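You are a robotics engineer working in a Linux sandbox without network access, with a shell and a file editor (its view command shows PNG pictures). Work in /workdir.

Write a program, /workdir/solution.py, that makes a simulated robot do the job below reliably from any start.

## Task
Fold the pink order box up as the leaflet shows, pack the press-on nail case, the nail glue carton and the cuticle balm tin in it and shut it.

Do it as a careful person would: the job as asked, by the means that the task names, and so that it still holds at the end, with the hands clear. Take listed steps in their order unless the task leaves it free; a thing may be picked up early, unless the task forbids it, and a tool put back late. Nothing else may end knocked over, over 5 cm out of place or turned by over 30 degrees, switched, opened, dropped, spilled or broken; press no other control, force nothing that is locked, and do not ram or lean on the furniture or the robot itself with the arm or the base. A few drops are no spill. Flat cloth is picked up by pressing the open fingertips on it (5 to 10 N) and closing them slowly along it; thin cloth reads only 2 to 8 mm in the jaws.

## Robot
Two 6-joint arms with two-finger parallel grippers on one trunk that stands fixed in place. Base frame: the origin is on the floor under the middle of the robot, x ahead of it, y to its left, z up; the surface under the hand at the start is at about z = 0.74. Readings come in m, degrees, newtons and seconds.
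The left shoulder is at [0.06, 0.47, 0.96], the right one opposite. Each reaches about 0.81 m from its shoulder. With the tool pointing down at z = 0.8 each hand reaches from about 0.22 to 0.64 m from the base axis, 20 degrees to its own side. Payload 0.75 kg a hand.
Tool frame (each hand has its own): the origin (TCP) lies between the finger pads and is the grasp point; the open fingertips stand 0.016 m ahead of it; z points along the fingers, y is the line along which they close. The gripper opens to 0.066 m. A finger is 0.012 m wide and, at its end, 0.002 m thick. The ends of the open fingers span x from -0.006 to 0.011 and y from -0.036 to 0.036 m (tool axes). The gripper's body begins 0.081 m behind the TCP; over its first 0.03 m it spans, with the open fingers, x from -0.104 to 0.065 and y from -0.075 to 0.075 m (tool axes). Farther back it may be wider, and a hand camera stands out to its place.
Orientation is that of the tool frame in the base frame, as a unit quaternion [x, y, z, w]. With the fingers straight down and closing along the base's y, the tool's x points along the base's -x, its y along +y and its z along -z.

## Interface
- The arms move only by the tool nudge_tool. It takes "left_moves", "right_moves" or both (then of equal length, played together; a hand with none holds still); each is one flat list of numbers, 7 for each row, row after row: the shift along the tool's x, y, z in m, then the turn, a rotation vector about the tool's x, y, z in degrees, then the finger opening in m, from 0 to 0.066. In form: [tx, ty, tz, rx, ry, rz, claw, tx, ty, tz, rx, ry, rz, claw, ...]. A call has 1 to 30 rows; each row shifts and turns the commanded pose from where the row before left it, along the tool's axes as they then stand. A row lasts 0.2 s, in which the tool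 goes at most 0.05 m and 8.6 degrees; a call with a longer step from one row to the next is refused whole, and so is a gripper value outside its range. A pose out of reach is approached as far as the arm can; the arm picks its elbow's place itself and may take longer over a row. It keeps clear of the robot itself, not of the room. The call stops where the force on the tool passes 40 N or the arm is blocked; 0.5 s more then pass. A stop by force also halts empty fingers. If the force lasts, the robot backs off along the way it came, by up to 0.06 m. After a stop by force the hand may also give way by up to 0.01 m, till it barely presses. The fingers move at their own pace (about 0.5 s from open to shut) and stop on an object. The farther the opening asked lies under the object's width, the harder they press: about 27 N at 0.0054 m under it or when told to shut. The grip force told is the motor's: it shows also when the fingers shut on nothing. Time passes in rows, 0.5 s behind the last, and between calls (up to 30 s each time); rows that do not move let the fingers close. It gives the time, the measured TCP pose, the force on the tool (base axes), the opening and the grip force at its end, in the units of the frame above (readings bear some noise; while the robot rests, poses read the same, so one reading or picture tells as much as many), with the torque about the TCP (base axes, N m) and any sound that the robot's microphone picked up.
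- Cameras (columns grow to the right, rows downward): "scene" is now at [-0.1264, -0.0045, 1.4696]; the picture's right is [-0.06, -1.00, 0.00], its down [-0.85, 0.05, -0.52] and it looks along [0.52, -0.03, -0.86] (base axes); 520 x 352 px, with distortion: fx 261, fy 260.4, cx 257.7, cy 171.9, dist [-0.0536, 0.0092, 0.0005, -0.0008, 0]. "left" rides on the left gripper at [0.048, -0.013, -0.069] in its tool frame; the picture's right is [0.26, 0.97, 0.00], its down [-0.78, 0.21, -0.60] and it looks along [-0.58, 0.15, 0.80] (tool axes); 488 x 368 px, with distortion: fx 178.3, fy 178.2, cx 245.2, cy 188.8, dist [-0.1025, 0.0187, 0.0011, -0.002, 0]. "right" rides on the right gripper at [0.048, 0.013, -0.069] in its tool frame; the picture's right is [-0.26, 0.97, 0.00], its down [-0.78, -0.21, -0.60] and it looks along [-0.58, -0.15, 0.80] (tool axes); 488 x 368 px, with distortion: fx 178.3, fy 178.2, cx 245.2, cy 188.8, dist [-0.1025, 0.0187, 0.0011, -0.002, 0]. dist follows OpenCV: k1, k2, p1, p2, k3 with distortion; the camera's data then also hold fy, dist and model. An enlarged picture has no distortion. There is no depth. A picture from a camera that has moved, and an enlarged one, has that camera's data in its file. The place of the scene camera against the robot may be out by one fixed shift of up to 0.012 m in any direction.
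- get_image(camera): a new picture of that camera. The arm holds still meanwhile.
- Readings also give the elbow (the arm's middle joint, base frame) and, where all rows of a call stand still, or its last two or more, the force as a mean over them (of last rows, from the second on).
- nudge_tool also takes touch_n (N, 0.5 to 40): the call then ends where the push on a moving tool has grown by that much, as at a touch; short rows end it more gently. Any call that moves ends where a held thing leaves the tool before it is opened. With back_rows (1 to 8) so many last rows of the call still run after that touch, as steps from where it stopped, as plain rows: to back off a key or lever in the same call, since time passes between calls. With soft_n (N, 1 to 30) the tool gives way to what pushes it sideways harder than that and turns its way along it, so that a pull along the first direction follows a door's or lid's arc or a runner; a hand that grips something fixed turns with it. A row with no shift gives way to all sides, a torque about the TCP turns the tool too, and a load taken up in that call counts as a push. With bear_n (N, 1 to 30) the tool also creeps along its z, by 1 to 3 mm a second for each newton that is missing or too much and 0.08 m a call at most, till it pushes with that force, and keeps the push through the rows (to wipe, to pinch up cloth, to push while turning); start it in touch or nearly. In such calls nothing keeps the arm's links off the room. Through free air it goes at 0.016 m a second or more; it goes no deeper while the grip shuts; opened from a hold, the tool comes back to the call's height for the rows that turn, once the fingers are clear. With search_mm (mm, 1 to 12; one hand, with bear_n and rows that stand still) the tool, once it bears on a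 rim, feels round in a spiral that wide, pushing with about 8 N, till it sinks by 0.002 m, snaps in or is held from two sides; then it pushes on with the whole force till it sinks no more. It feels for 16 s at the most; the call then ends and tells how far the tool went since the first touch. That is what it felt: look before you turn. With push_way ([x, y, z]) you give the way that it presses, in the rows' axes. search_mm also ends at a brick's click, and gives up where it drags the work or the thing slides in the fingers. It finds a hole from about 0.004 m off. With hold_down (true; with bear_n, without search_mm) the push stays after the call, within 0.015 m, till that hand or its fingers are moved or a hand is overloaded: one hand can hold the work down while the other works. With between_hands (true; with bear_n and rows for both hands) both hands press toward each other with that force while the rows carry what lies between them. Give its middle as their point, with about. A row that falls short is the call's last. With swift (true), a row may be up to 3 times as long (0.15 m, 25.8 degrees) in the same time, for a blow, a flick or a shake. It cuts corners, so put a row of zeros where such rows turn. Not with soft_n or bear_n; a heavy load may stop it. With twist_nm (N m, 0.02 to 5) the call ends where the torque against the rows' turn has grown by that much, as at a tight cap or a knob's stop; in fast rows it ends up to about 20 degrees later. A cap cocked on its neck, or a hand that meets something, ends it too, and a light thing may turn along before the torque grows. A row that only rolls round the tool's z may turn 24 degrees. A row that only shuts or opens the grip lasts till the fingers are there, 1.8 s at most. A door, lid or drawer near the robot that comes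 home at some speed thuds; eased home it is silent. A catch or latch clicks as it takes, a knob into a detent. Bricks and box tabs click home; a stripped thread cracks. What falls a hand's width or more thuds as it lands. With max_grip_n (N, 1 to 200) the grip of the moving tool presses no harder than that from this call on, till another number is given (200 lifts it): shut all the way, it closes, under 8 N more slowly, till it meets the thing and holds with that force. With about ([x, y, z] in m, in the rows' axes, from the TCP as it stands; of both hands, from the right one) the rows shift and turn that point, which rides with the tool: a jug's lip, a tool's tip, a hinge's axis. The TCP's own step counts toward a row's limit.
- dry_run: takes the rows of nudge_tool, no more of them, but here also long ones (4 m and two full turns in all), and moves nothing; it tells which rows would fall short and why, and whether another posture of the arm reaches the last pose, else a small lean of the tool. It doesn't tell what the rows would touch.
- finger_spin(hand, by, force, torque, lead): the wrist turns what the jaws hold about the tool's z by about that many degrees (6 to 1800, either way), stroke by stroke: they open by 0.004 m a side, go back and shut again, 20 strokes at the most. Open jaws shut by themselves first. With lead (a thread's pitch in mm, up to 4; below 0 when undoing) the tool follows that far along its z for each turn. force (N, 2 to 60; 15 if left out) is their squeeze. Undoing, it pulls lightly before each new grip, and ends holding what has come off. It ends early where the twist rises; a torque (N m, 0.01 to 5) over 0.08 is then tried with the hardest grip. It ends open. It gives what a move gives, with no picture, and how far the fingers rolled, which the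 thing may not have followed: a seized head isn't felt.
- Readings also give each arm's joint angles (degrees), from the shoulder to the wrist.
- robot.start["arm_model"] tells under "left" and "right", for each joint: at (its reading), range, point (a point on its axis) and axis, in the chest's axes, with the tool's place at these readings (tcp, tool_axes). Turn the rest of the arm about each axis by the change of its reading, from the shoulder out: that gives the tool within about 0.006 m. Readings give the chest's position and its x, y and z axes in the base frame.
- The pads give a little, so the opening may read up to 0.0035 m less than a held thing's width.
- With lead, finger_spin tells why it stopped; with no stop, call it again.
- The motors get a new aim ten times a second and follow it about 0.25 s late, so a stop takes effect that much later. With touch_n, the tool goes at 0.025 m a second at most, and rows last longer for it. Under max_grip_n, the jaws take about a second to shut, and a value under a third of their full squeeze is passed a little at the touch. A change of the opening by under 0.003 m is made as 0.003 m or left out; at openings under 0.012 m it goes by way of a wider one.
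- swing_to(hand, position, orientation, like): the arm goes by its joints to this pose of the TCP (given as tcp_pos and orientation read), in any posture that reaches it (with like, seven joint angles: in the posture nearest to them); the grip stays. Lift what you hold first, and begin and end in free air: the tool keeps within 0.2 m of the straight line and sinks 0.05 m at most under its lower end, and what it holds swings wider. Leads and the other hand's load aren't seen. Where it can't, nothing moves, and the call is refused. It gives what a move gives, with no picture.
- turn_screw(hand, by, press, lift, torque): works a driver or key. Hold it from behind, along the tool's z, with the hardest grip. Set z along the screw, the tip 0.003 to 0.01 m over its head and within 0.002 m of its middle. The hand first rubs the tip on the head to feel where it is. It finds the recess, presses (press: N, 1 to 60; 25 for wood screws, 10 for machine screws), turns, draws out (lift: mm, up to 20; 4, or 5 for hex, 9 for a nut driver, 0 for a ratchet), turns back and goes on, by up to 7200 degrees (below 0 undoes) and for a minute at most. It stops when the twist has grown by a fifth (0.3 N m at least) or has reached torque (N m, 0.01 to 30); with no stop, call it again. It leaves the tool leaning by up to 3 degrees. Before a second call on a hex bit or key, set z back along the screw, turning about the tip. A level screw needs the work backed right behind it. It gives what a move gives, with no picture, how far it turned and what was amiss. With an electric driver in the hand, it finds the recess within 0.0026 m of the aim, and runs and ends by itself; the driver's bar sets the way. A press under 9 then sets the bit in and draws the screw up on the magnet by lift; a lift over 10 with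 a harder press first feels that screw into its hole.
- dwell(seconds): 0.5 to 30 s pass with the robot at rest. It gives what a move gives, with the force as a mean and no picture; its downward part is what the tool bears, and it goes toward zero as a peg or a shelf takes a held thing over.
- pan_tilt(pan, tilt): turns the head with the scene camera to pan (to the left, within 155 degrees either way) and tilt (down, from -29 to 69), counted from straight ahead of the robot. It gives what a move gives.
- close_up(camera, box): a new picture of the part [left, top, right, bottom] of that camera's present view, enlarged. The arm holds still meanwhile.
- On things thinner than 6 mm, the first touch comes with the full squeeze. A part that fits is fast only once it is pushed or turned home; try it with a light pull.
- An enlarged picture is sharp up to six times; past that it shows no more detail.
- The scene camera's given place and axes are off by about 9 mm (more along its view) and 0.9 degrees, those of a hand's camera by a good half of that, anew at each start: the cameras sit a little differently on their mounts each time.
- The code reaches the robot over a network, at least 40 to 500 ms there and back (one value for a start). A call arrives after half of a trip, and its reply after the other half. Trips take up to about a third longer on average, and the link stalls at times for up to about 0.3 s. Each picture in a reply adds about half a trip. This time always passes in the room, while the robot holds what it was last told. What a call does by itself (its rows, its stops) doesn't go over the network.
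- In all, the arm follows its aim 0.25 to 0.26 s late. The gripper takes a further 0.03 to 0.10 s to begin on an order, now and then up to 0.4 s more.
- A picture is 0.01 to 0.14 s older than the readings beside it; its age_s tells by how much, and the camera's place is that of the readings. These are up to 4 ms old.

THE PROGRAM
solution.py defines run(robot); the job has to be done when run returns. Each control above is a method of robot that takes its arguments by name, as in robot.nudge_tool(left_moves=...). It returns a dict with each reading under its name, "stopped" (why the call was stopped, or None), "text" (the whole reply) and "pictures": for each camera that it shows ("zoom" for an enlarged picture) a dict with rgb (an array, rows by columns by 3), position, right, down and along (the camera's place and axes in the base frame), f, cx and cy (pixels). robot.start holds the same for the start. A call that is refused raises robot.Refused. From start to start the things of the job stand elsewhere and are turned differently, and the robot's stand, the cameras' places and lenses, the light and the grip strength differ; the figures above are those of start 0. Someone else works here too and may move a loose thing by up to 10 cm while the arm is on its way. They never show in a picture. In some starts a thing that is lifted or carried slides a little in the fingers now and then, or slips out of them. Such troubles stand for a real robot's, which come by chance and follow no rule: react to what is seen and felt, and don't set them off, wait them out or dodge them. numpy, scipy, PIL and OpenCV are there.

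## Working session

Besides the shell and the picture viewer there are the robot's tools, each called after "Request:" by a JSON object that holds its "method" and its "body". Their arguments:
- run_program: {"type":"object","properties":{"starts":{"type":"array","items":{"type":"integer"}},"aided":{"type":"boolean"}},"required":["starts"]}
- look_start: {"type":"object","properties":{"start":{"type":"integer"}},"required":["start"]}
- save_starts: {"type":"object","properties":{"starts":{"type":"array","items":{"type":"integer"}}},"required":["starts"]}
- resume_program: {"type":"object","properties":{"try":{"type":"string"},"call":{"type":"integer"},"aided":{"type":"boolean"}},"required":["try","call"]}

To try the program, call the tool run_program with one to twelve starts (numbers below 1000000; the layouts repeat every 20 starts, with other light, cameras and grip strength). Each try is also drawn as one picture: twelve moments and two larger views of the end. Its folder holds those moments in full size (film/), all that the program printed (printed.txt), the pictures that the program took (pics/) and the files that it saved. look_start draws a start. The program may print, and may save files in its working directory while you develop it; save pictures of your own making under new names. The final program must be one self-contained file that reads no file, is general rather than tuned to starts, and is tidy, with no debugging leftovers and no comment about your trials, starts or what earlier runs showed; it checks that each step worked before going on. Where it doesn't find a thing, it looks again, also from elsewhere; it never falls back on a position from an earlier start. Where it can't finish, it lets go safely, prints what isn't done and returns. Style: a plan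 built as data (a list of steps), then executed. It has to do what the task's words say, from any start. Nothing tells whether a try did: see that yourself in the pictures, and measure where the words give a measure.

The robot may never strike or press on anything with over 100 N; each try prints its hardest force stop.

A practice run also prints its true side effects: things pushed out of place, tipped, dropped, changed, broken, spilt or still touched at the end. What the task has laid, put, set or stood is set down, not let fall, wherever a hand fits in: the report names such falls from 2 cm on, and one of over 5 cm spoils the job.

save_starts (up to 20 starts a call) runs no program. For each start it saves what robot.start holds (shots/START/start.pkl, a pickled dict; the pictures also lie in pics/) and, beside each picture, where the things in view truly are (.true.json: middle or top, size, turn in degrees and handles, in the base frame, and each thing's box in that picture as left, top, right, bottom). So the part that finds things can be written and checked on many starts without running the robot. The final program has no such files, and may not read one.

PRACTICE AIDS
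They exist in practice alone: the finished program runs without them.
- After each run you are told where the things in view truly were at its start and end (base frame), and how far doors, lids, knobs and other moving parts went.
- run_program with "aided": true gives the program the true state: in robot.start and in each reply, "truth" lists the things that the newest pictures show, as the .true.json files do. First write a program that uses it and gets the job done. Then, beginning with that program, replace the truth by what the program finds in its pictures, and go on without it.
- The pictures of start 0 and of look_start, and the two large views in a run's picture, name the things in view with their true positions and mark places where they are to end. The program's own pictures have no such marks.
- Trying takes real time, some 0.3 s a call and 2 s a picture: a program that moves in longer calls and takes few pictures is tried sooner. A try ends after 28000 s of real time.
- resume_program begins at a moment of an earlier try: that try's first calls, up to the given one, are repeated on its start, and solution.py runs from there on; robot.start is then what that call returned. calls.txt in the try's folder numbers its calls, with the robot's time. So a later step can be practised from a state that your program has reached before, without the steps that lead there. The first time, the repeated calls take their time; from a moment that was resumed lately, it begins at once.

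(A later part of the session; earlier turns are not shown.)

```bash
cd /workdir && ls && wc -l src/*
```

```text
an1.py
an2.py
an3.py
an4.py
an5.py
an6.py
build.py
carve.py
dbg.py
dev
dg.py
e.py
e_front.py
ed.py
geo.py
ld.py
maps.py
mk.py
mont.py
o1.txt
o2.txt
pics
pnp.pkl
q.py
q2.py
rect.py
runs
shots
solution.py
src
start0
t.py
top.py
tops.py
tp.py
util.py
v
x1.py
   136 src/10_geometry.py
   188 src/20_arms.py
   108 src/30_box.py
   124 src/40_pictures.py
   106 src/45_room.py
   107 src/50_calibration.py
   149 src/55_tracking.py
    54 src/58_articles.py
    77 src/60_hands.py
   485 src/65_tasks.py
   184 src/70_planning.py
   239 src/80_job.py
    70 src/90_plan.py
  2027 total
```

```bash
cd /workdir && cat src/10_geometry.py src/20_arms.py src/30_box.py
```

```text
"""Folds the pink order box as its leaflet shows, packs the three articles and shuts it.

The flat blank first serves to calibrate arms and cameras. Then the steps of PLAN, at the end of this file, are
taken in their order. Each step tells from the measured state of the box which tasks are left. For a task one hand
holds the box down and the other works on it; the box is moved first where they could not reach.

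Lengths are in millimetres, angles in degrees and forces in newtons; only the calls to the robot use metres.
The box's axes: x to its right, y from the front wall to the lid, z up from the table.
"""
import itertools
import re
from collections import Counter, namedtuple
from functools import partial

import cv2
import numpy as np
from scipy.optimize import least_squares
from scipy.spatial.transform import Rotation

TABLE_Z = 740.0
PLATE_X, PLATE_TOP = 180.0, 836.0
OPEN = 66.0
SIDES = {"left": -1, "right": 1}
X, Y, UP = np.eye(3)
NONE = np.zeros(3)


class Trouble(Exception):
    """Something could not be done as planned."""


# ---------------------------------------------------------------- geometry

def cos(a):
    return np.cos(np.radians(a))


def sin(a):
    return np.sin(np.radians(a))


def rot_x(a):
    return np.array([[1, 0, 0], [0, cos(a), -sin(a)], [0, sin(a), cos(a)]])


def rot_y(a):
    return np.array([[cos(a), 0, sin(a)], [0, 1, 0], [-sin(a), 0, cos(a)]])


def rot_z(a):
    return np.array([[cos(a), -sin(a), 0], [sin(a), cos(a), 0], [0, 0, 1]])


def rot_vec(v):
    return cv2.Rodrigues(np.radians(np.asarray(v, float)))[0]


def turn_of(R):
    return Rotation.from_matrix(R).as_rotvec(degrees=True)


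def aim(heading, lean, spin=0.0):
    """Fingers down but for a lean toward the heading; at spin 0 the jaws close level."""
    return rot_z(heading) @ rot_y(180 - lean) @ rot_z(spin)


def heading_of(v):
    return np.degrees(np.arctan2(v[1], v[0]))


def wrap(a):
    return (a + 180.0) % 360.0 - 180.0


def unit(v):
    return v / (np.linalg.norm(v, axis=-1, keepdims=True) + 1e-9)


def dot(a, b):
    return np.sum(a * b, -1)


def pose(p=NONE, R=np.eye(3)):
    T = np.eye(4)
    T[:3, :3], T[:3, 3] = R, p
    return T


def inverse(T):
    return np.linalg.inv(T)


def carry(T, points):
    """The points as moved by T, or by each of an array of motions."""
    shift = T[:3, 3] if T.ndim == 2 else T[..., None, :3, 3]
    return np.asarray(points, T.dtype) @ np.swapaxes(T[..., :3, :3], -1, -2) + shift


def nudged(T, x):
    """T shifted by x[:3] and turned by x[3:], both in its own axes."""
    return T @ pose(x[:3], rot_vec(x[3:6]))


def raised(T, height):
    return pose(height * UP) @ T


def blend(A, B, t):
    return pose(A[:3, 3] * (1 - t) + B[:3, 3] * t, A[:3, :3] @ rot_vec(t * turn_of(A[:3, :3].T @ B[:3, :3])))


def about(point, axis, angle):
    """The turn about a line by an angle, or by each of an array of angles."""
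    K = np.zeros((4, 4))
    K[:3, :3] = np.cross(np.eye(3), axis)
    K[:3, 3] = -K[:3, :3] @ point
    angle = np.asarray(angle, float)[..., None, None]
    return np.eye(4) + sin(angle) * K + (1 - cos(angle)) * (K @ K)


def on_table(place):
    """The frame of a thing that lies at (x, y, yaw), or of each of an array of places."""
    place = np.asarray(place, float)
    T = about(NONE, UP, place[..., 2])
    T[..., :2, 3], T[..., 2, 3] = place[..., :2], TABLE_Z
    return T


def grid(*axes):
    """All combinations of the values, one in each row."""
    return np.stack(np.meshgrid(*axes, indexing="ij"), -1).reshape(-1, len(axes)).astype(float)


def steps(first, last, step):
    """From first to last in even steps of about that size."""
    return np.linspace(first, last, int(np.ceil(abs(last - first) / step)) + 1)
# ---------------------------------------------------------------- arms

UPPER_ARM, ELBOW_SET, FOREARM, WRIST_TO_TCP = np.hypot(60.0, 300.0), np.degrees(np.arctan2(60, 300)), 300.0, 199.7
TIP = np.array([4.0, 0.0, 15.5])
JOINT_LAG = np.array([0.12, 0.55, 0.42, 0.2, 0.17, 0.13])
JOINT_SAG = np.array([0.0, 0.9, 0.45, 0.0, 0.0, 0.0])
JOINT_SPRING = np.array([65.0, 265.0, 227.0, 60.0, 60.0, 30.0])  # N m a radian
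CAMERA_MOUNT = {"left": pose([47.8, -12.7, -69.3], rot_vec([-31.16, -23.98, 72.44])),
                "right": pose([47.8, 12.7, -69.3], rot_vec([-25.67, -33.40, 100.81]))}


class Arm:
    """One arm: its kinematics, the errors of its joint readings and the pose it was last told."""

    def __init__(self, name):
        self.name = name
        self.shoulder = np.array([60.0, -470.0 * SIDES[name], 960.0])
        self.offset, self.mount = np.zeros(6), CAMERA_MOUNT[name]
        self.sag, self.lead, self.push = JOINT_SAG, np.zeros(6), NONE
        self.q = self.goal = self.told = None
        self.opening = self.gap = OPEN

    def fk(self, q):
        upper = rot_z(q[0]) @ rot_y(q[1] + ELBOW_SET)
        fore = rot_z(q[0]) @ rot_y(q[1] + q[2])
        R = fore @ rot_z(q[3]) @ rot_y(q[4]) @ rot_z(q[5])
        return pose(self.shoulder + upper[:, 2] * UPPER_ARM + fore[:, 2] * FOREARM + R[:, 2] * WRIST_TO_TCP, R)

    def ik(self, T):
        """Joint angles for one pose or for an array of poses."""
        x, y, z = np.moveaxis(T[..., :3, 3] - T[..., :3, 2] * WRIST_TO_TCP - self.shoulder, -1, 0)
        bend = np.arccos(np.clip((x * x + y * y + z * z - UPPER_ARM ** 2 - FOREARM ** 2) / (2 * UPPER_ARM * FOREARM), -1, 1))
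        up = np.arctan2(np.hypot(x, y), z) - np.arctan2(FOREARM * np.sin(bend), UPPER_ARM + FOREARM * np.cos(bend))
        turn, slope = np.arctan2(y, x)[..., None], (up + bend)[..., None]
        out = np.cos(turn) * T[..., 0, :3] + np.sin(turn) * T[..., 1, :3]
        v = np.cos(turn) * T[..., 1, :3] - np.sin(turn) * T[..., 0, :3]
        u, w = np.cos(slope) * out - np.sin(slope) * T[..., 2, :3], np.sin(slope) * out + np.cos(slope) * T[..., 2, :3]
        wrist = [np.arctan2(v[..., 2], u[..., 2]), np.arccos(np.clip(w[..., 2], -1, 1)), np.arctan2(w[..., 1], -w[..., 0])]
        return np.degrees(np.stack([turn[..., 0], up, bend, *wrist], -1)) + [0, -ELBOW_SET, ELBOW_SET, 0, 0, 0]

    def joints_for(self, T):
        """The readings at which the tool truly is at T."""
        return self.ik(T) - self.offset

    @staticmethod
    def slack(q, spin=True):
        """Degrees left to the nearest joint limit or awkward posture."""
        q = np.moveaxis(q, -1, 0)
        return np.min([68 - q[1], q[1] + 60, (q[2] - 24) / 2, 160 - q[2], 120 - abs(q[3]), q[4] - 12, 122 - q[4],
                       172 - spin * abs(q[5])], 0)

    def forearm(self, T):
        """Points along the forearm for each of an array of tool poses."""
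        q, wrist = self.ik(T), T[..., :3, 3] - T[..., :3, 2] * WRIST_TO_TCP
        slope = q[..., 1] + q[..., 2]
        along = np.stack([cos(q[..., 0]) * sin(slope), sin(q[..., 0]) * sin(slope), cos(slope)], -1)
        return wrist[..., None, :] - np.linspace(0, FOREARM, 7)[:, None] * along[..., None, :]

    def levers(self, q):
        """Metres that the fingertips go for a radian of each joint."""
        tips = [carry(self.fk(q + e), TIP) for e in np.vstack([np.zeros(6), 0.01 * np.eye(6)])]
        return (np.array(tips[1:]) - tips[0]) / 1000 / np.radians(0.01)

    def give(self, way):
        """Millimetres that the fingertips yield that way for each newton."""
        return 1000 * np.sum((self.levers(self.goal) @ way) ** 2 / JOINT_SPRING)

    def command(self, q, opening, push):
        """The pose to tell the arm next, so that it comes to q and presses with that force."""
        wind_up = np.degrees(self.levers(q) @ push / JOINT_SPRING) if np.any(push) else 0
        self.lead = np.clip(self.lead + 8 * (q - self.goal), -JOINT_LAG, JOINT_LAG)
        self.goal, self.opening, self.push = q, opening, push
        self.told = self.fk(q - self.sag + self.lead + wind_up)
        return self.told

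    def forget_command(self, sunk=False):
        """After a stop the robot takes its measured pose as the commanded one."""
        self.told = self.fk(self.q - 0.7 * sunk * JOINT_SAG * [0, 1, 0.2, 0, 0, 0])
        self.goal, self.lead, self.push = self.q, np.zeros(6), NONE

    @property
    def tool(self):
        """Where the tool truly is."""
        return self.fk(self.q + self.offset)

    @property
    def target(self):
        """Where the tool was last meant to be."""
        return self.fk(self.goal + self.offset)


class Rig:
    """Both arms, moved in joint space with their friction and sag made up for."""

    def __init__(self, robot):
        self.robot, self.clicks = robot, 0
        self.arms = {name: Arm(name) for name in SIDES}
        self.read(robot.start)
        for arm in self.arms.values():
            arm.forget_command()

    def read(self, reply):
        self.clicks += " ".join(re.findall(r"heard:.*", reply["text"])).count("click")
        for name, arm in self.arms.items():
            R = Rotation.from_quat(reply[name + "_orientation"]).as_matrix()
            arm.q = arm.ik(pose(np.array(reply[name + "_tcp_pos"]) * 1000, R))
            arm.gap = reply[name + "_opening"] * 1000
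        return reply

    def anchor(self, arm, T):
        """In free air: give the arm an absolute pose, so that what it was told is known again."""
        try:
            self.read(self.robot.swing_to(hand=arm.name, position=list(T[:3, 3] / 1000),
                                          orientation=list(Rotation.from_matrix(T[:3, :3]).as_quat())))
        except self.robot.Refused:
            return
        arm.told, arm.goal, arm.lead, arm.sag, arm.push = T, arm.ik(T), np.zeros(6), JOINT_SAG, NONE

    def send(self, tracks, **options):
        """One call with a row for each (joints, opening, push); tells why it stopped, if it did."""
        before, moves = {arm: dict(vars(arm)) for arm in tracks}, {}
        for arm, track in tracks.items():
            poses = [arm.told] + [arm.command(*row) for row in track]
            shifts = [inverse(A) @ B for A, B in zip(poses, poses[1:])]
            moves[arm.name + "_moves"] = [float(value) for shift, row in zip(shifts, track)
                                          for value in (*shift[:3, 3] / 1000, *turn_of(shift[:3, :3]), row[1] / 1000)]
        try:
            reply = self.read(self.robot.nudge_tool(**moves, **options))
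        except self.robot.Refused as refusal:
            for arm in tracks:
                vars(arm).update(before[arm])
            raise Trouble(f"a move was refused: {refusal}") from None
        return reply["stopped"] or ("out of reach" if "short" in reply["text"] else None)

    def play(self, tracks, rest=0, **options):
        """Run {arm: [(joints, opening, push), ...]}. Card that leaves the fingers is no reason to stop."""
        count = max(len(track) for track in tracks.values()) + rest
        tracks = {arm: list(track) + [track[-1]] * (count - len(track)) for arm, track in tracks.items()}
        first = 0
        while first < count:
            why = self.send({arm: track[first:first + 30] for arm, track in tracks.items()}, **options)
            if not why:
                first += 30
                continue
            if "left the tool" not in why:
                for arm in self.arms.values():
                    arm.forget_command()
                raise Trouble(f"a move was stopped: {why}")
            first = min(count, first + int(re.search(r"row (\d+)", why + " row 1").group(1)))
            rejoin = {}
            for arm in self.arms.values():
                q, opening, push = tracks[arm][first - 1] if arm in tracks else (arm.goal, arm.opening, arm.push)
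                arm.forget_command(sunk=push[2] > -10)
                rejoin[arm] = [(arm.q + (q - arm.q) * t, opening, push * t) for t in steps(0, 1, 0.25)[1:]]
            self.send(rejoin, **options)

    @staticmethod
    def track(arm, waypoints, speed, by_joints=False):
        """Rows that lead through the waypoints (true pose, opening, push) at about that speed (mm a second)."""
        track, A, qa, opening, push = [], arm.target, arm.goal, arm.opening, arm.push
        for B, new_opening, new_push in waypoints:
            qb = arm.joints_for(B)
            if arm.slack(qb) < min(-3, arm.slack(qa)):
                raise Trouble(f"the {arm.name} hand cannot reach {B[:3, 3].round()}")
            needs = [np.linalg.norm(B[:3, 3] - A[:3, 3]) / (0.2 * speed), np.linalg.norm(turn_of(A[:3, :3].T @ B[:3, :3])) / 6,
                     np.linalg.norm(new_push - push) / 3, by_joints * np.linalg.norm((qb - qa) / [3.5, 3.5, 4, 5, 5, 6])]
            for t in steps(0, max(needs) + 1e-6, 1)[1:] / (max(needs) + 1e-6):
                q = qa + (qb - qa) * t if by_joints else arm.joints_for(blend(A, B, t))
                track.append((q, opening + (new_opening - opening) * t, push + (new_push - push) * t))
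            A, qa, opening, push = B, qb, new_opening, new_push
        return track

    def grip(self, arm, opening, **options):
        self.play({arm: [(arm.goal, opening, arm.push)]}, rest=4, **options)
        return arm.gap

    def dwell(self, seconds):
        self.read(self.robot.dwell(seconds=seconds))

    def settle(self, arm, tolerance=1.0):
        """In free air: trim the command until the tool is where it was meant to be."""
        for _ in range(4):
            if np.linalg.norm(arm.tool[:3, 3] - arm.target[:3, 3]) < tolerance:
                break
            miss = np.clip(arm.goal - arm.q, -2, 2)
            lead = np.clip(arm.lead + 12 * miss, -JOINT_LAG, JOINT_LAG)
            arm.sag, arm.lead = arm.sag - 0.8 * miss * (lead * arm.lead > 0), lead
            self.play({arm: [(arm.goal, arm.opening, arm.push)]}, rest=1)
# ---------------------------------------------------------------- the box

CARD = 3.0
SIDE_X, WALL_Y, EAR_Y, WALL = 81.5, 66.6, 63.2, 47.1
WING_X, FLAP_Y, EDGE_Y = 77.0, 236.5, 274.9

Panel = namedtuple("Panel", "parent at axis outline edges")


def _panels():
    """The flat blank. Of the edges of each outline, c marks the cut ones and - the creases."""
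    def both(*half):
        return [*half, *((-x, y) for x, y in half[::-1])]

    panels = {
        "base": Panel(None, (0, 0), X, both((81.5, -66.6), (81.5, 66.6)), "----"),
        "front": Panel("base", (0, -66.6), -X, both((81.5, -113.6), (81.5, -66.6)), "c-c-"),
        "top": Panel("front", (0, -113.6), -X, both((78.6, -120.4), (78.6, -113.6)), "c-c-"),
        "inner": Panel("top", (0, -120.4), -X,
                       both((27, -163.8), (29, -166.9), (60, -166.9), (62, -163.8), (76.1, -163.8), (78.6, -120.4)), "ccccc-cccccc"),
        "back": Panel("base", (0, 66.6), X, both((81.5, 66.6), (81.5, 113.7)), "c-c-"),
        "lid": Panel("back", (0, 113.7), X, both((77, 113.7), (77, 236.5)), "----"),
        "flap": Panel("lid", (0, 236.5), X, both((71.2, 236.5), (60.8, 274.9)), "ccc-")}
    for side, s in SIDES.items():
        for name, parent, at, axis, outline, edges in (
                ("side", "base", (81.5, 0), -s * Y, [(81.5, -63.2), (128.7, -63.2), (128.7, 63.2), (81.5, 63.2)], "-c--"),
                ("front ear", side + " side", (0, -63.2), -X,
                 [(83.2, -121.8), (117, -121.8), (126.8, -101), (126.8, -63.2), (83.2, -63.2)], "ccc-c"),
                ("back ear", side + " side", (0, 63.2), X,
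                 [(83.2, 63.2), (126.6, 63.2), (126.6, 98), (117, 116.5), (83.2, 116.5)], "-cccc"),
                ("wing", "lid", (77, 0), -s * Y,
                 [(77, 119), (87, 122.5), (97, 131.6), (108, 148), (115.6, 163), (115.6, 215.2), (77, 229.3)], "cccccc-")):
            panels[f"{side} {name}"] = Panel(parent, (s * at[0], at[1]), axis, [(s * x, y) for x, y in outline], edges)
    return panels


PANELS = _panels()
CREASES = list(PANELS)[1:]


def panel_poses(angles):
    """For each panel the motion that takes it from the flat blank to where it is."""
    poses = {"base": np.eye(4)}
    for name in CREASES:
        panel = PANELS[name]
        poses[name] = poses[panel.parent] @ about([*panel.at, CARD / 2], panel.axis, angles.get(name, 0.0))
    return poses


def on_panel(angles, name, x, y, z=CARD / 2):
    """Where a point of the flat blank has got to."""
    return carry(panel_poses(angles)[name], [x, y, z])


def carried_by(name):
    """A panel and those that turn with it."""
    names = [name]
    for other in CREASES:
        if PANELS[other].parent in names:
            names.append(other)
    return names


def _edge_samples(step=6.0):
    """Points along all edges, half way through the card: their panel, place, outward normal and whether it is cut."""
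    rows = []
    for k, panel in enumerate(PANELS.values()):
        outline = np.array([(x, y, CARD / 2) for x, y in panel.outline])
        for a, b, kind in zip(outline, np.roll(outline, -1, 0), panel.edges):
            length, normal = np.linalg.norm(b - a), np.cross(unit(b - a), UP)
            count = int((length - 2) / step)
            rows += [(k, a + (b - a) * (2 + (i + 0.5) / count * (length - 4)) / length,
                      normal * np.sign(normal @ (a - outline.mean(0))), kind == "c") for i in range(count)]
    return [np.array(column) for column in zip(*rows)]


def _panel_chart():
    chart = np.full((2 * CHART_MIDDLE, 2 * CHART_MIDDLE), -1, np.int16)
    for k, panel in enumerate(PANELS.values()):
        cv2.fillPoly(chart, [np.round((np.array(panel.outline) + CHART_MIDDLE)[:, ::-1] * 16).astype(np.int32)], k, shift=4)
    return chart


def panel_at(points):
    """The number of the panel at each point of the flat blank, or -1."""
    cell = np.clip(points[..., :2] + CHART_MIDDLE + 0.5, 0, 2 * CHART_MIDDLE - 1).astype(np.int16)
    return PANEL_CHART[cell[..., 0], cell[..., 1]]


CHART_MIDDLE = 300
PANEL_CHART = _panel_chart()
EDGE_PANEL, EDGE_POINT, EDGE_OUT, EDGE_CUT = _edge_samples()
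ON_RIM = EDGE_CUT & (panel_at(EDGE_POINT + 4 * EDGE_OUT) < 0) & (panel_at(EDGE_POINT + 9 * EDGE_OUT) < 0)
RIM_POINTS, RIM_NORMALS = EDGE_POINT[ON_RIM] + CARD / 2 * UP, EDGE_OUT[ON_RIM]
FACE_POINT = grid(np.arange(-120, 121, 20), np.arange(-150, 271, 20), [CARD / 2])
CARD_POINT = np.vstack([EDGE_POINT[::2], FACE_POINT[panel_at(FACE_POINT) >= 0]])
CARD_PANEL = np.r_[EDGE_PANEL[::2], panel_at(FACE_POINT)[panel_at(FACE_POINT) >= 0]]


def card_points(angles):
    """Points all over the card, in the box's axes."""
    poses = np.array(list(panel_poses(angles).values()))[CARD_PANEL]
    return np.einsum("nij,nj->ni", poses[:, :3, :3], CARD_POINT) + poses[:, :3, 3]


def raised_points(angles):
    points = card_points(angles)
    return points[points[:, 2] > 8]
```

```bash
cd /workdir && cat src/40_pictures.py src/45_room.py
```

```text
# ---------------------------------------------------------------- pictures

class Picture:
    """One picture with its lens. Camera poses have x to the right, y down and z along the view.

    free marks the pixels that are well away from anything as dark as the robot."""

    def __init__(self, data):
        self.rgb = np.asarray(data["rgb"])
        self.size = np.array(self.rgb.shape[1::-1])
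        self.focal = np.array([data["f"], data.get("fy", data["f"])], float)
        self.centre = np.array([data["cx"], data["cy"]], float)
        self.dist = np.array(data.get("dist", np.zeros(5)), float)
        axes = np.stack([data["right"], data["down"], data["along"]], 1)
        self.given = pose(np.array(data["position"]) * 1000, Rotation.from_matrix(axes).as_matrix())
        self.camera = self.given
        dark = ((self.grey < 75) & (self.magenta < 20)).astype(np.uint8)
        dark = cv2.morphologyEx(dark, cv2.MORPH_OPEN, np.ones((5, 5), np.uint8))
        self.free = 1 - cv2.dilate(dark, np.ones((9, 9), np.uint8)).astype(np.float32)

    @property
    def grey(self):
        return self.rgb.astype(np.float32).mean(2)

    @property
    def magenta(self):
        return self.rgb.astype(np.float32) @ np.array([1, -2, 1], np.float32)

    def project(self, points, camera=None):
        """Pixels of the points, and which of them lie in the picture."""
        d = carry(inverse(self.camera if camera is None else camera), points)
        x, y = np.moveaxis(d[..., :2] / np.maximum(d[..., 2:], 0.1), -1, 0)
        k1, k2, p1, p2, _ = self.dist
        r2 = x * x + y * y
        gain = 1 + k1 * np.minimum(r2, 4) + k2 * np.minimum(r2, 4) ** 2
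        uv = np.stack([x * gain + 2 * p1 * x * y + p2 * (r2 + 2 * x * x), y * gain + p1 * (r2 + 2 * y * y) + 2 * p2 * x * y], -1)
        uv = np.clip(uv * self.focal + self.centre, -3000, 3000)
        return uv, (d[..., 2] > 10) & (r2 < 4) & np.all((uv > 3) & (uv < self.size - 4), -1)

    def pixels_per_mm(self, point):
        return self.focal[0] / np.linalg.norm(point - self.camera[:3, 3])

    @staticmethod
    def at_pixels(layer, uv, border=cv2.BORDER_CONSTANT):
        rows = uv.astype(np.float32).reshape(-1, *uv.shape[-2:])
        return cv2.remap(layer, rows, None, cv2.INTER_LINEAR, borderMode=border).reshape(uv.shape[:-1] + layer.shape[2:])

    def at_points(self, layer, points):
        """A layer's values where the points are seen; zero outside the picture."""
        uv, seen = self.project(points)
        return self.at_pixels(layer, np.where(seen[..., None], uv, -9))

    def shows(self, points):
        """Which of the points are in the picture and hidden neither by an arm nor by the robot's plate."""
        eye = self.camera[:3, 3]
        at_plate = points[..., 0] + (eye[0] - points[..., 0]) * np.clip((PLATE_TOP - points[..., 2]) / (eye[2] - points[..., 2]), 0, 1)
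        return (self.at_points(self.free, points) > 0.9) & (at_plate > PLATE_X)

    def top_view(self, xs, ys, z, layer=None):
        """The level plane at height z, as an array [x, y]."""
        layer = self.rgb.astype(np.float32) if layer is None else layer
        return self.at_points(layer, grid(xs, ys, [z]).reshape(len(xs), len(ys), 3))

    def cover(self, solids):
        """The pixels that the solids, each given by its corners, take up."""
        mask = np.zeros(self.rgb.shape[:2], np.float32)
        for corners in solids:
            cv2.fillConvexPoly(mask, cv2.convexHull(np.round(self.project(corners)[0]).astype(np.int32)), 1.0)
        return mask

    def profiles(self, camera, layers, points, along, outward, reach):
        """Cuts through the layers across the picture of each edge point, at half-pixel steps."""
        uv, seen = self.project(points, camera)
        t = unit(self.project(points + 0.5 * along, camera)[0] - uv)
        n = np.stack([t[:, 1], -t[:, 0]], 1)
        n *= np.where(dot(self.project(points + 0.5 * outward, camera)[0] - uv, n) < 0, -1, 1)[:, None]
        across = np.arange(-reach - 4, reach + 4.01, 0.5)[:, None, None] * n[:, None, None]
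        spots = uv[:, None, None] + across + np.array([-1.5, 0, 1.5])[:, None] * t[:, None, None]
        return uv, n, seen, [self.at_pixels(layer, spots, cv2.BORDER_REPLICATE).mean(2) for layer in layers]


def shifted(cuts, by):
    return cuts[:, 8 + by:cuts.shape[1] - 8 + by]


def drop(cuts):
    return shifted(cuts, -2) - shifted(cuts, 2) + 0.5 * (shifted(cuts, -1) - shifted(cuts, 1))


def best_peak(score, allowed=True):
    """For each row, how many columns from the middle its highest allowed peak lies, and its height."""
    peak = np.zeros(score.shape, bool)
    peak[:, 1:-1] = (score[:, 1:-1] >= score[:, :-2]) & (score[:, 1:-1] >= score[:, 2:])
    height = np.where(peak & allowed, score, 0)
    rows, k = np.arange(len(score)), np.clip(height.argmax(1), 1, score.shape[1] - 2)
    a, b, c = score[rows, k - 1], score[rows, k], score[rows, k + 1]
    return k + np.clip(0.5 * (a - c) / np.minimum(a - 2 * b + c, -1e-3), -1, 1) - (score.shape[1] - 1) / 2, height.max(1)


def pink_mask(view):
    grey = view.mean(2)
    return (view @ np.array([1, -2, 1], np.float32) > np.minimum(0.18 * grey, 22)) & (grey > 60) & (view[..., 0] > view[..., 2])


def find_flat_blank(picture, near=None):
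    """Rough place of the flat blank and the share of it that was seen, by trying its outline at every turn."""
    step, half = 4.0, 76
    if near is None:
        xs, ys, yaws = np.arange(-200, 1100, step), np.arange(-950, 950, step), np.arange(-180, 180, 3.0)
    else:
        around = np.arange(-half - 14, half + 15) * step
        xs, ys, yaws = near[0] + around, near[1] + around, near[2] + np.arange(-8, 9, 2.0)
    view = picture.top_view(xs, ys, TABLE_Z + CARD)
    votes = np.where(pink_mask(view), 1, np.where(view.mean(2) > 70, -1, 0)).astype(np.float32)
    cells = grid(*2 * [np.arange(-half, half + 1) * step])
    place, share = near, 0.0
    for yaw in yaws:
        shape = (panel_at(cells @ rot_z(yaw)[:2, :2]) >= 0).reshape(2 * half + 1, -1).astype(np.uint8)
        rim = cv2.dilate(shape, np.ones((9, 9), np.uint8)) - shape
        score = cv2.matchTemplate(votes, shape.astype(np.float32) - rim, cv2.TM_CCORR) / shape.sum()
        i, j = np.unravel_index(score.argmax(), score.shape)
        if score[i, j] > share:
            place, share = np.array([xs[i + half], ys[j + half], yaw]), score[i, j]
    return place, share
# ---------------------------------------------------------------- room for the hands and the box

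BODY_BLOCKS = np.array([((-30, 26), (-75, 75), (-100, -76)), ((-28, 26), (-28, 28), (-225, -100)),
                        ((-114, -60), (-22, 22), (-138, -95)), ((-60, -28), (-14, 14), (-135, -112)),
                        ((26, 66), (-24, 24), (-90, -68))], float)
FINGER_BLOCKS = np.array([((-2, 10), (0, 4), (6, 15.5)), ((-6, 13), (0, 9), (-4, 6)), ((-12, 16), (0, 14), (-15, -4)),
                          ((-20, 18), (0, 21), (-45, -15)), ((-25, 22), (0, 26), (-81, -45))], float)
FIELD_CORNER, FIELD_CELL = np.array([-168.0, -150.0, -264.0], np.float32), 3.0


def _distance_field(blocks):
    cells = (grid(*3 * [np.arange(110)]) * FIELD_CELL + FIELD_CORNER).astype(np.float32)
    field = np.full(len(cells), 60.0, np.float32)
    for block in blocks:
        d = np.abs(cells - block.mean(1)) - np.ptp(block, axis=1) / 2
        field = np.minimum(field, np.linalg.norm(np.maximum(d, 0), axis=1) + np.minimum(d.max(1), 0))
    return field.reshape(110, 110, 110)


def _block_points(blocks, step):
    return np.vstack([grid(*(steps(low, high, step) for low, high in block)) for block in blocks])


BODY_FIELD, FINGER_FIELD = _distance_field(BODY_BLOCKS), _distance_field(FINGER_BLOCKS)
BODY_POINTS = _block_points(BODY_BLOCKS, 60)
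FINGER_POINTS = np.vstack([grid(block[0], block[1, 1:], block[2, 1:]) for block in FINGER_BLOCKS])
BODY_CORNERS = np.vstack([grid([-30, 26], [-75, 75], [-76]), grid([-114], [-22, 22], [-138, -95]), grid([66], [-24, 24], [-68])])


def hand_points(opening):
    """Points all over the gripper, in its own axes."""
    finger = FINGER_POINTS + opening / 2 * Y
    return np.vstack([BODY_POINTS, finger, finger * [1, -1, 1]])


def hand_gap(tools, points, opening=None):
    """For each tool pose, the gripper's distance from the nearest of the points; without an opening, its body's."""
    def nearest(field, local):
        cell = np.clip((local - FIELD_CORNER) / FIELD_CELL + 0.5, 0, len(field) - 1).astype(np.int16)
        return field[cell[..., 0], cell[..., 1], cell[..., 2]].min(-1, initial=60)

    local = carry(inverse(tools).astype(np.float32), points)
    gap = nearest(BODY_FIELD, local)
    if opening is None:
        return gap
    local[..., 1] = np.abs(local[..., 1]) - opening / 2
    return np.minimum(gap, nearest(FINGER_FIELD, local))


def plate_gap(points):
    """Distance of each point from the robot's own plate."""
    return np.maximum(points[..., 0] - PLATE_X, points[..., 2] - PLATE_TOP)


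class Ground:
    """A map of what is not bare table. A patch with pink print on it is the leaflet and stands tall; the rest is low."""

    CELL, HIDDEN_X = 5.0, 235.0
    XS, YS = np.arange(0, 900, CELL), np.arange(-800, 800, CELL)

    def __init__(self):
        self.taken = self.tall = np.zeros((len(self.XS), len(self.YS)), bool)
        self.low_gap = self.tall_gap = np.full(self.tall.shape, 999.0)

    def survey(self, picture, place, angles, low_spots):
        def grown(mask, by):
            return cv2.dilate(mask.astype(np.uint8), cv2.getStructuringElement(cv2.MORPH_ELLIPSE, (2 * by + 1,) * 2)) > 0

        def signed_distance(mask):
            inside, outside = (cv2.distanceTransform(m.astype(np.uint8), cv2.DIST_L2, 5) for m in (mask, ~mask))
            return self.CELL * (np.minimum(outside, 200) - inside)

        view = cv2.blur(picture.top_view(self.XS, self.YS, TABLE_Z), (2, 2)) + 1
        solids = [carry(on_table(place) @ T, [(x, y, CARD) for x, y in PANELS[name].outline]) for name, T in panel_poses(angles).items()]
        box = grown(picture.top_view(self.XS, self.YS, TABLE_Z, picture.cover(solids)) > 0.3, 3)
        grey, tint = view.mean(2), np.log(view[..., ::2] / view[..., 1:2])
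        ring = grown(box, 8) & ~box & (grey > 70)
        dark = grey < 0.42 * np.median(grey[ring])
        cells = grid(self.XS, self.YS).reshape(*grey.shape, 1, 2)
        in_view = cells[..., 0, 0] > self.HIDDEN_X
        other = in_view & ~box & ~grown(dark, 2) & (np.linalg.norm(tint - np.median(tint[ring], 0), axis=2) > 0.075)
        other = ~grown(~grown(~grown(~other, 1), 4), 3)
        apart = np.linalg.norm(cells - np.reshape(low_spots, (-1, 2)), axis=-1).min(-1, initial=999) > 105
        patches = cv2.connectedComponents((other & apart).astype(np.uint8))[1]
        pink = pink_mask(view) & ~grown(box, 4) & (patches > 0)
        printed = (np.bincount(patches[pink], minlength=patches.max() + 1) > 40)[patches]
        self.taken = np.where(box, self.taken, other | dark & in_view)
        self.tall = np.where(box, self.tall, printed & grown(pink & printed, 22))
        self.low_gap, self.tall_gap = signed_distance(self.taken), signed_distance(self.tall)

    def gap(self, points):
        """Distance of each point from the things on the table and from its edge."""
        i = np.clip((points[..., 0] - self.XS[0]) / self.CELL + 0.5, 0, len(self.XS) - 1).astype(np.int16)
        j = np.clip((points[..., 1] - self.YS[0]) / self.CELL + 0.5, 0, len(self.YS) - 1).astype(np.int16)
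        height = points[..., 2] - TABLE_Z
        return np.minimum(np.maximum(self.low_gap[i, j], height - 25), self.tall_gap[i, j] + np.maximum(height - 15, 0) / 2.3)

    def hand_room(self, tools):
        """For each tool pose, how far the gripper's body is from the table, the things on it and the plate."""
        points = carry(tools, BODY_CORNERS)
        return np.minimum(np.minimum(self.gap(points), plate_gap(points)), points[..., 2] - TABLE_Z - 5).min(-1)

    def box_room(self, frames, points):
        """For each of the box's frames, how far those points of it are from other things; flat card fits under the plate."""
        placed = carry(frames, points)
        return np.minimum(self.gap(placed), plate_gap(placed) + np.where(points[:, 2] > 8, -10, 90)).min(-1, initial=99)
```

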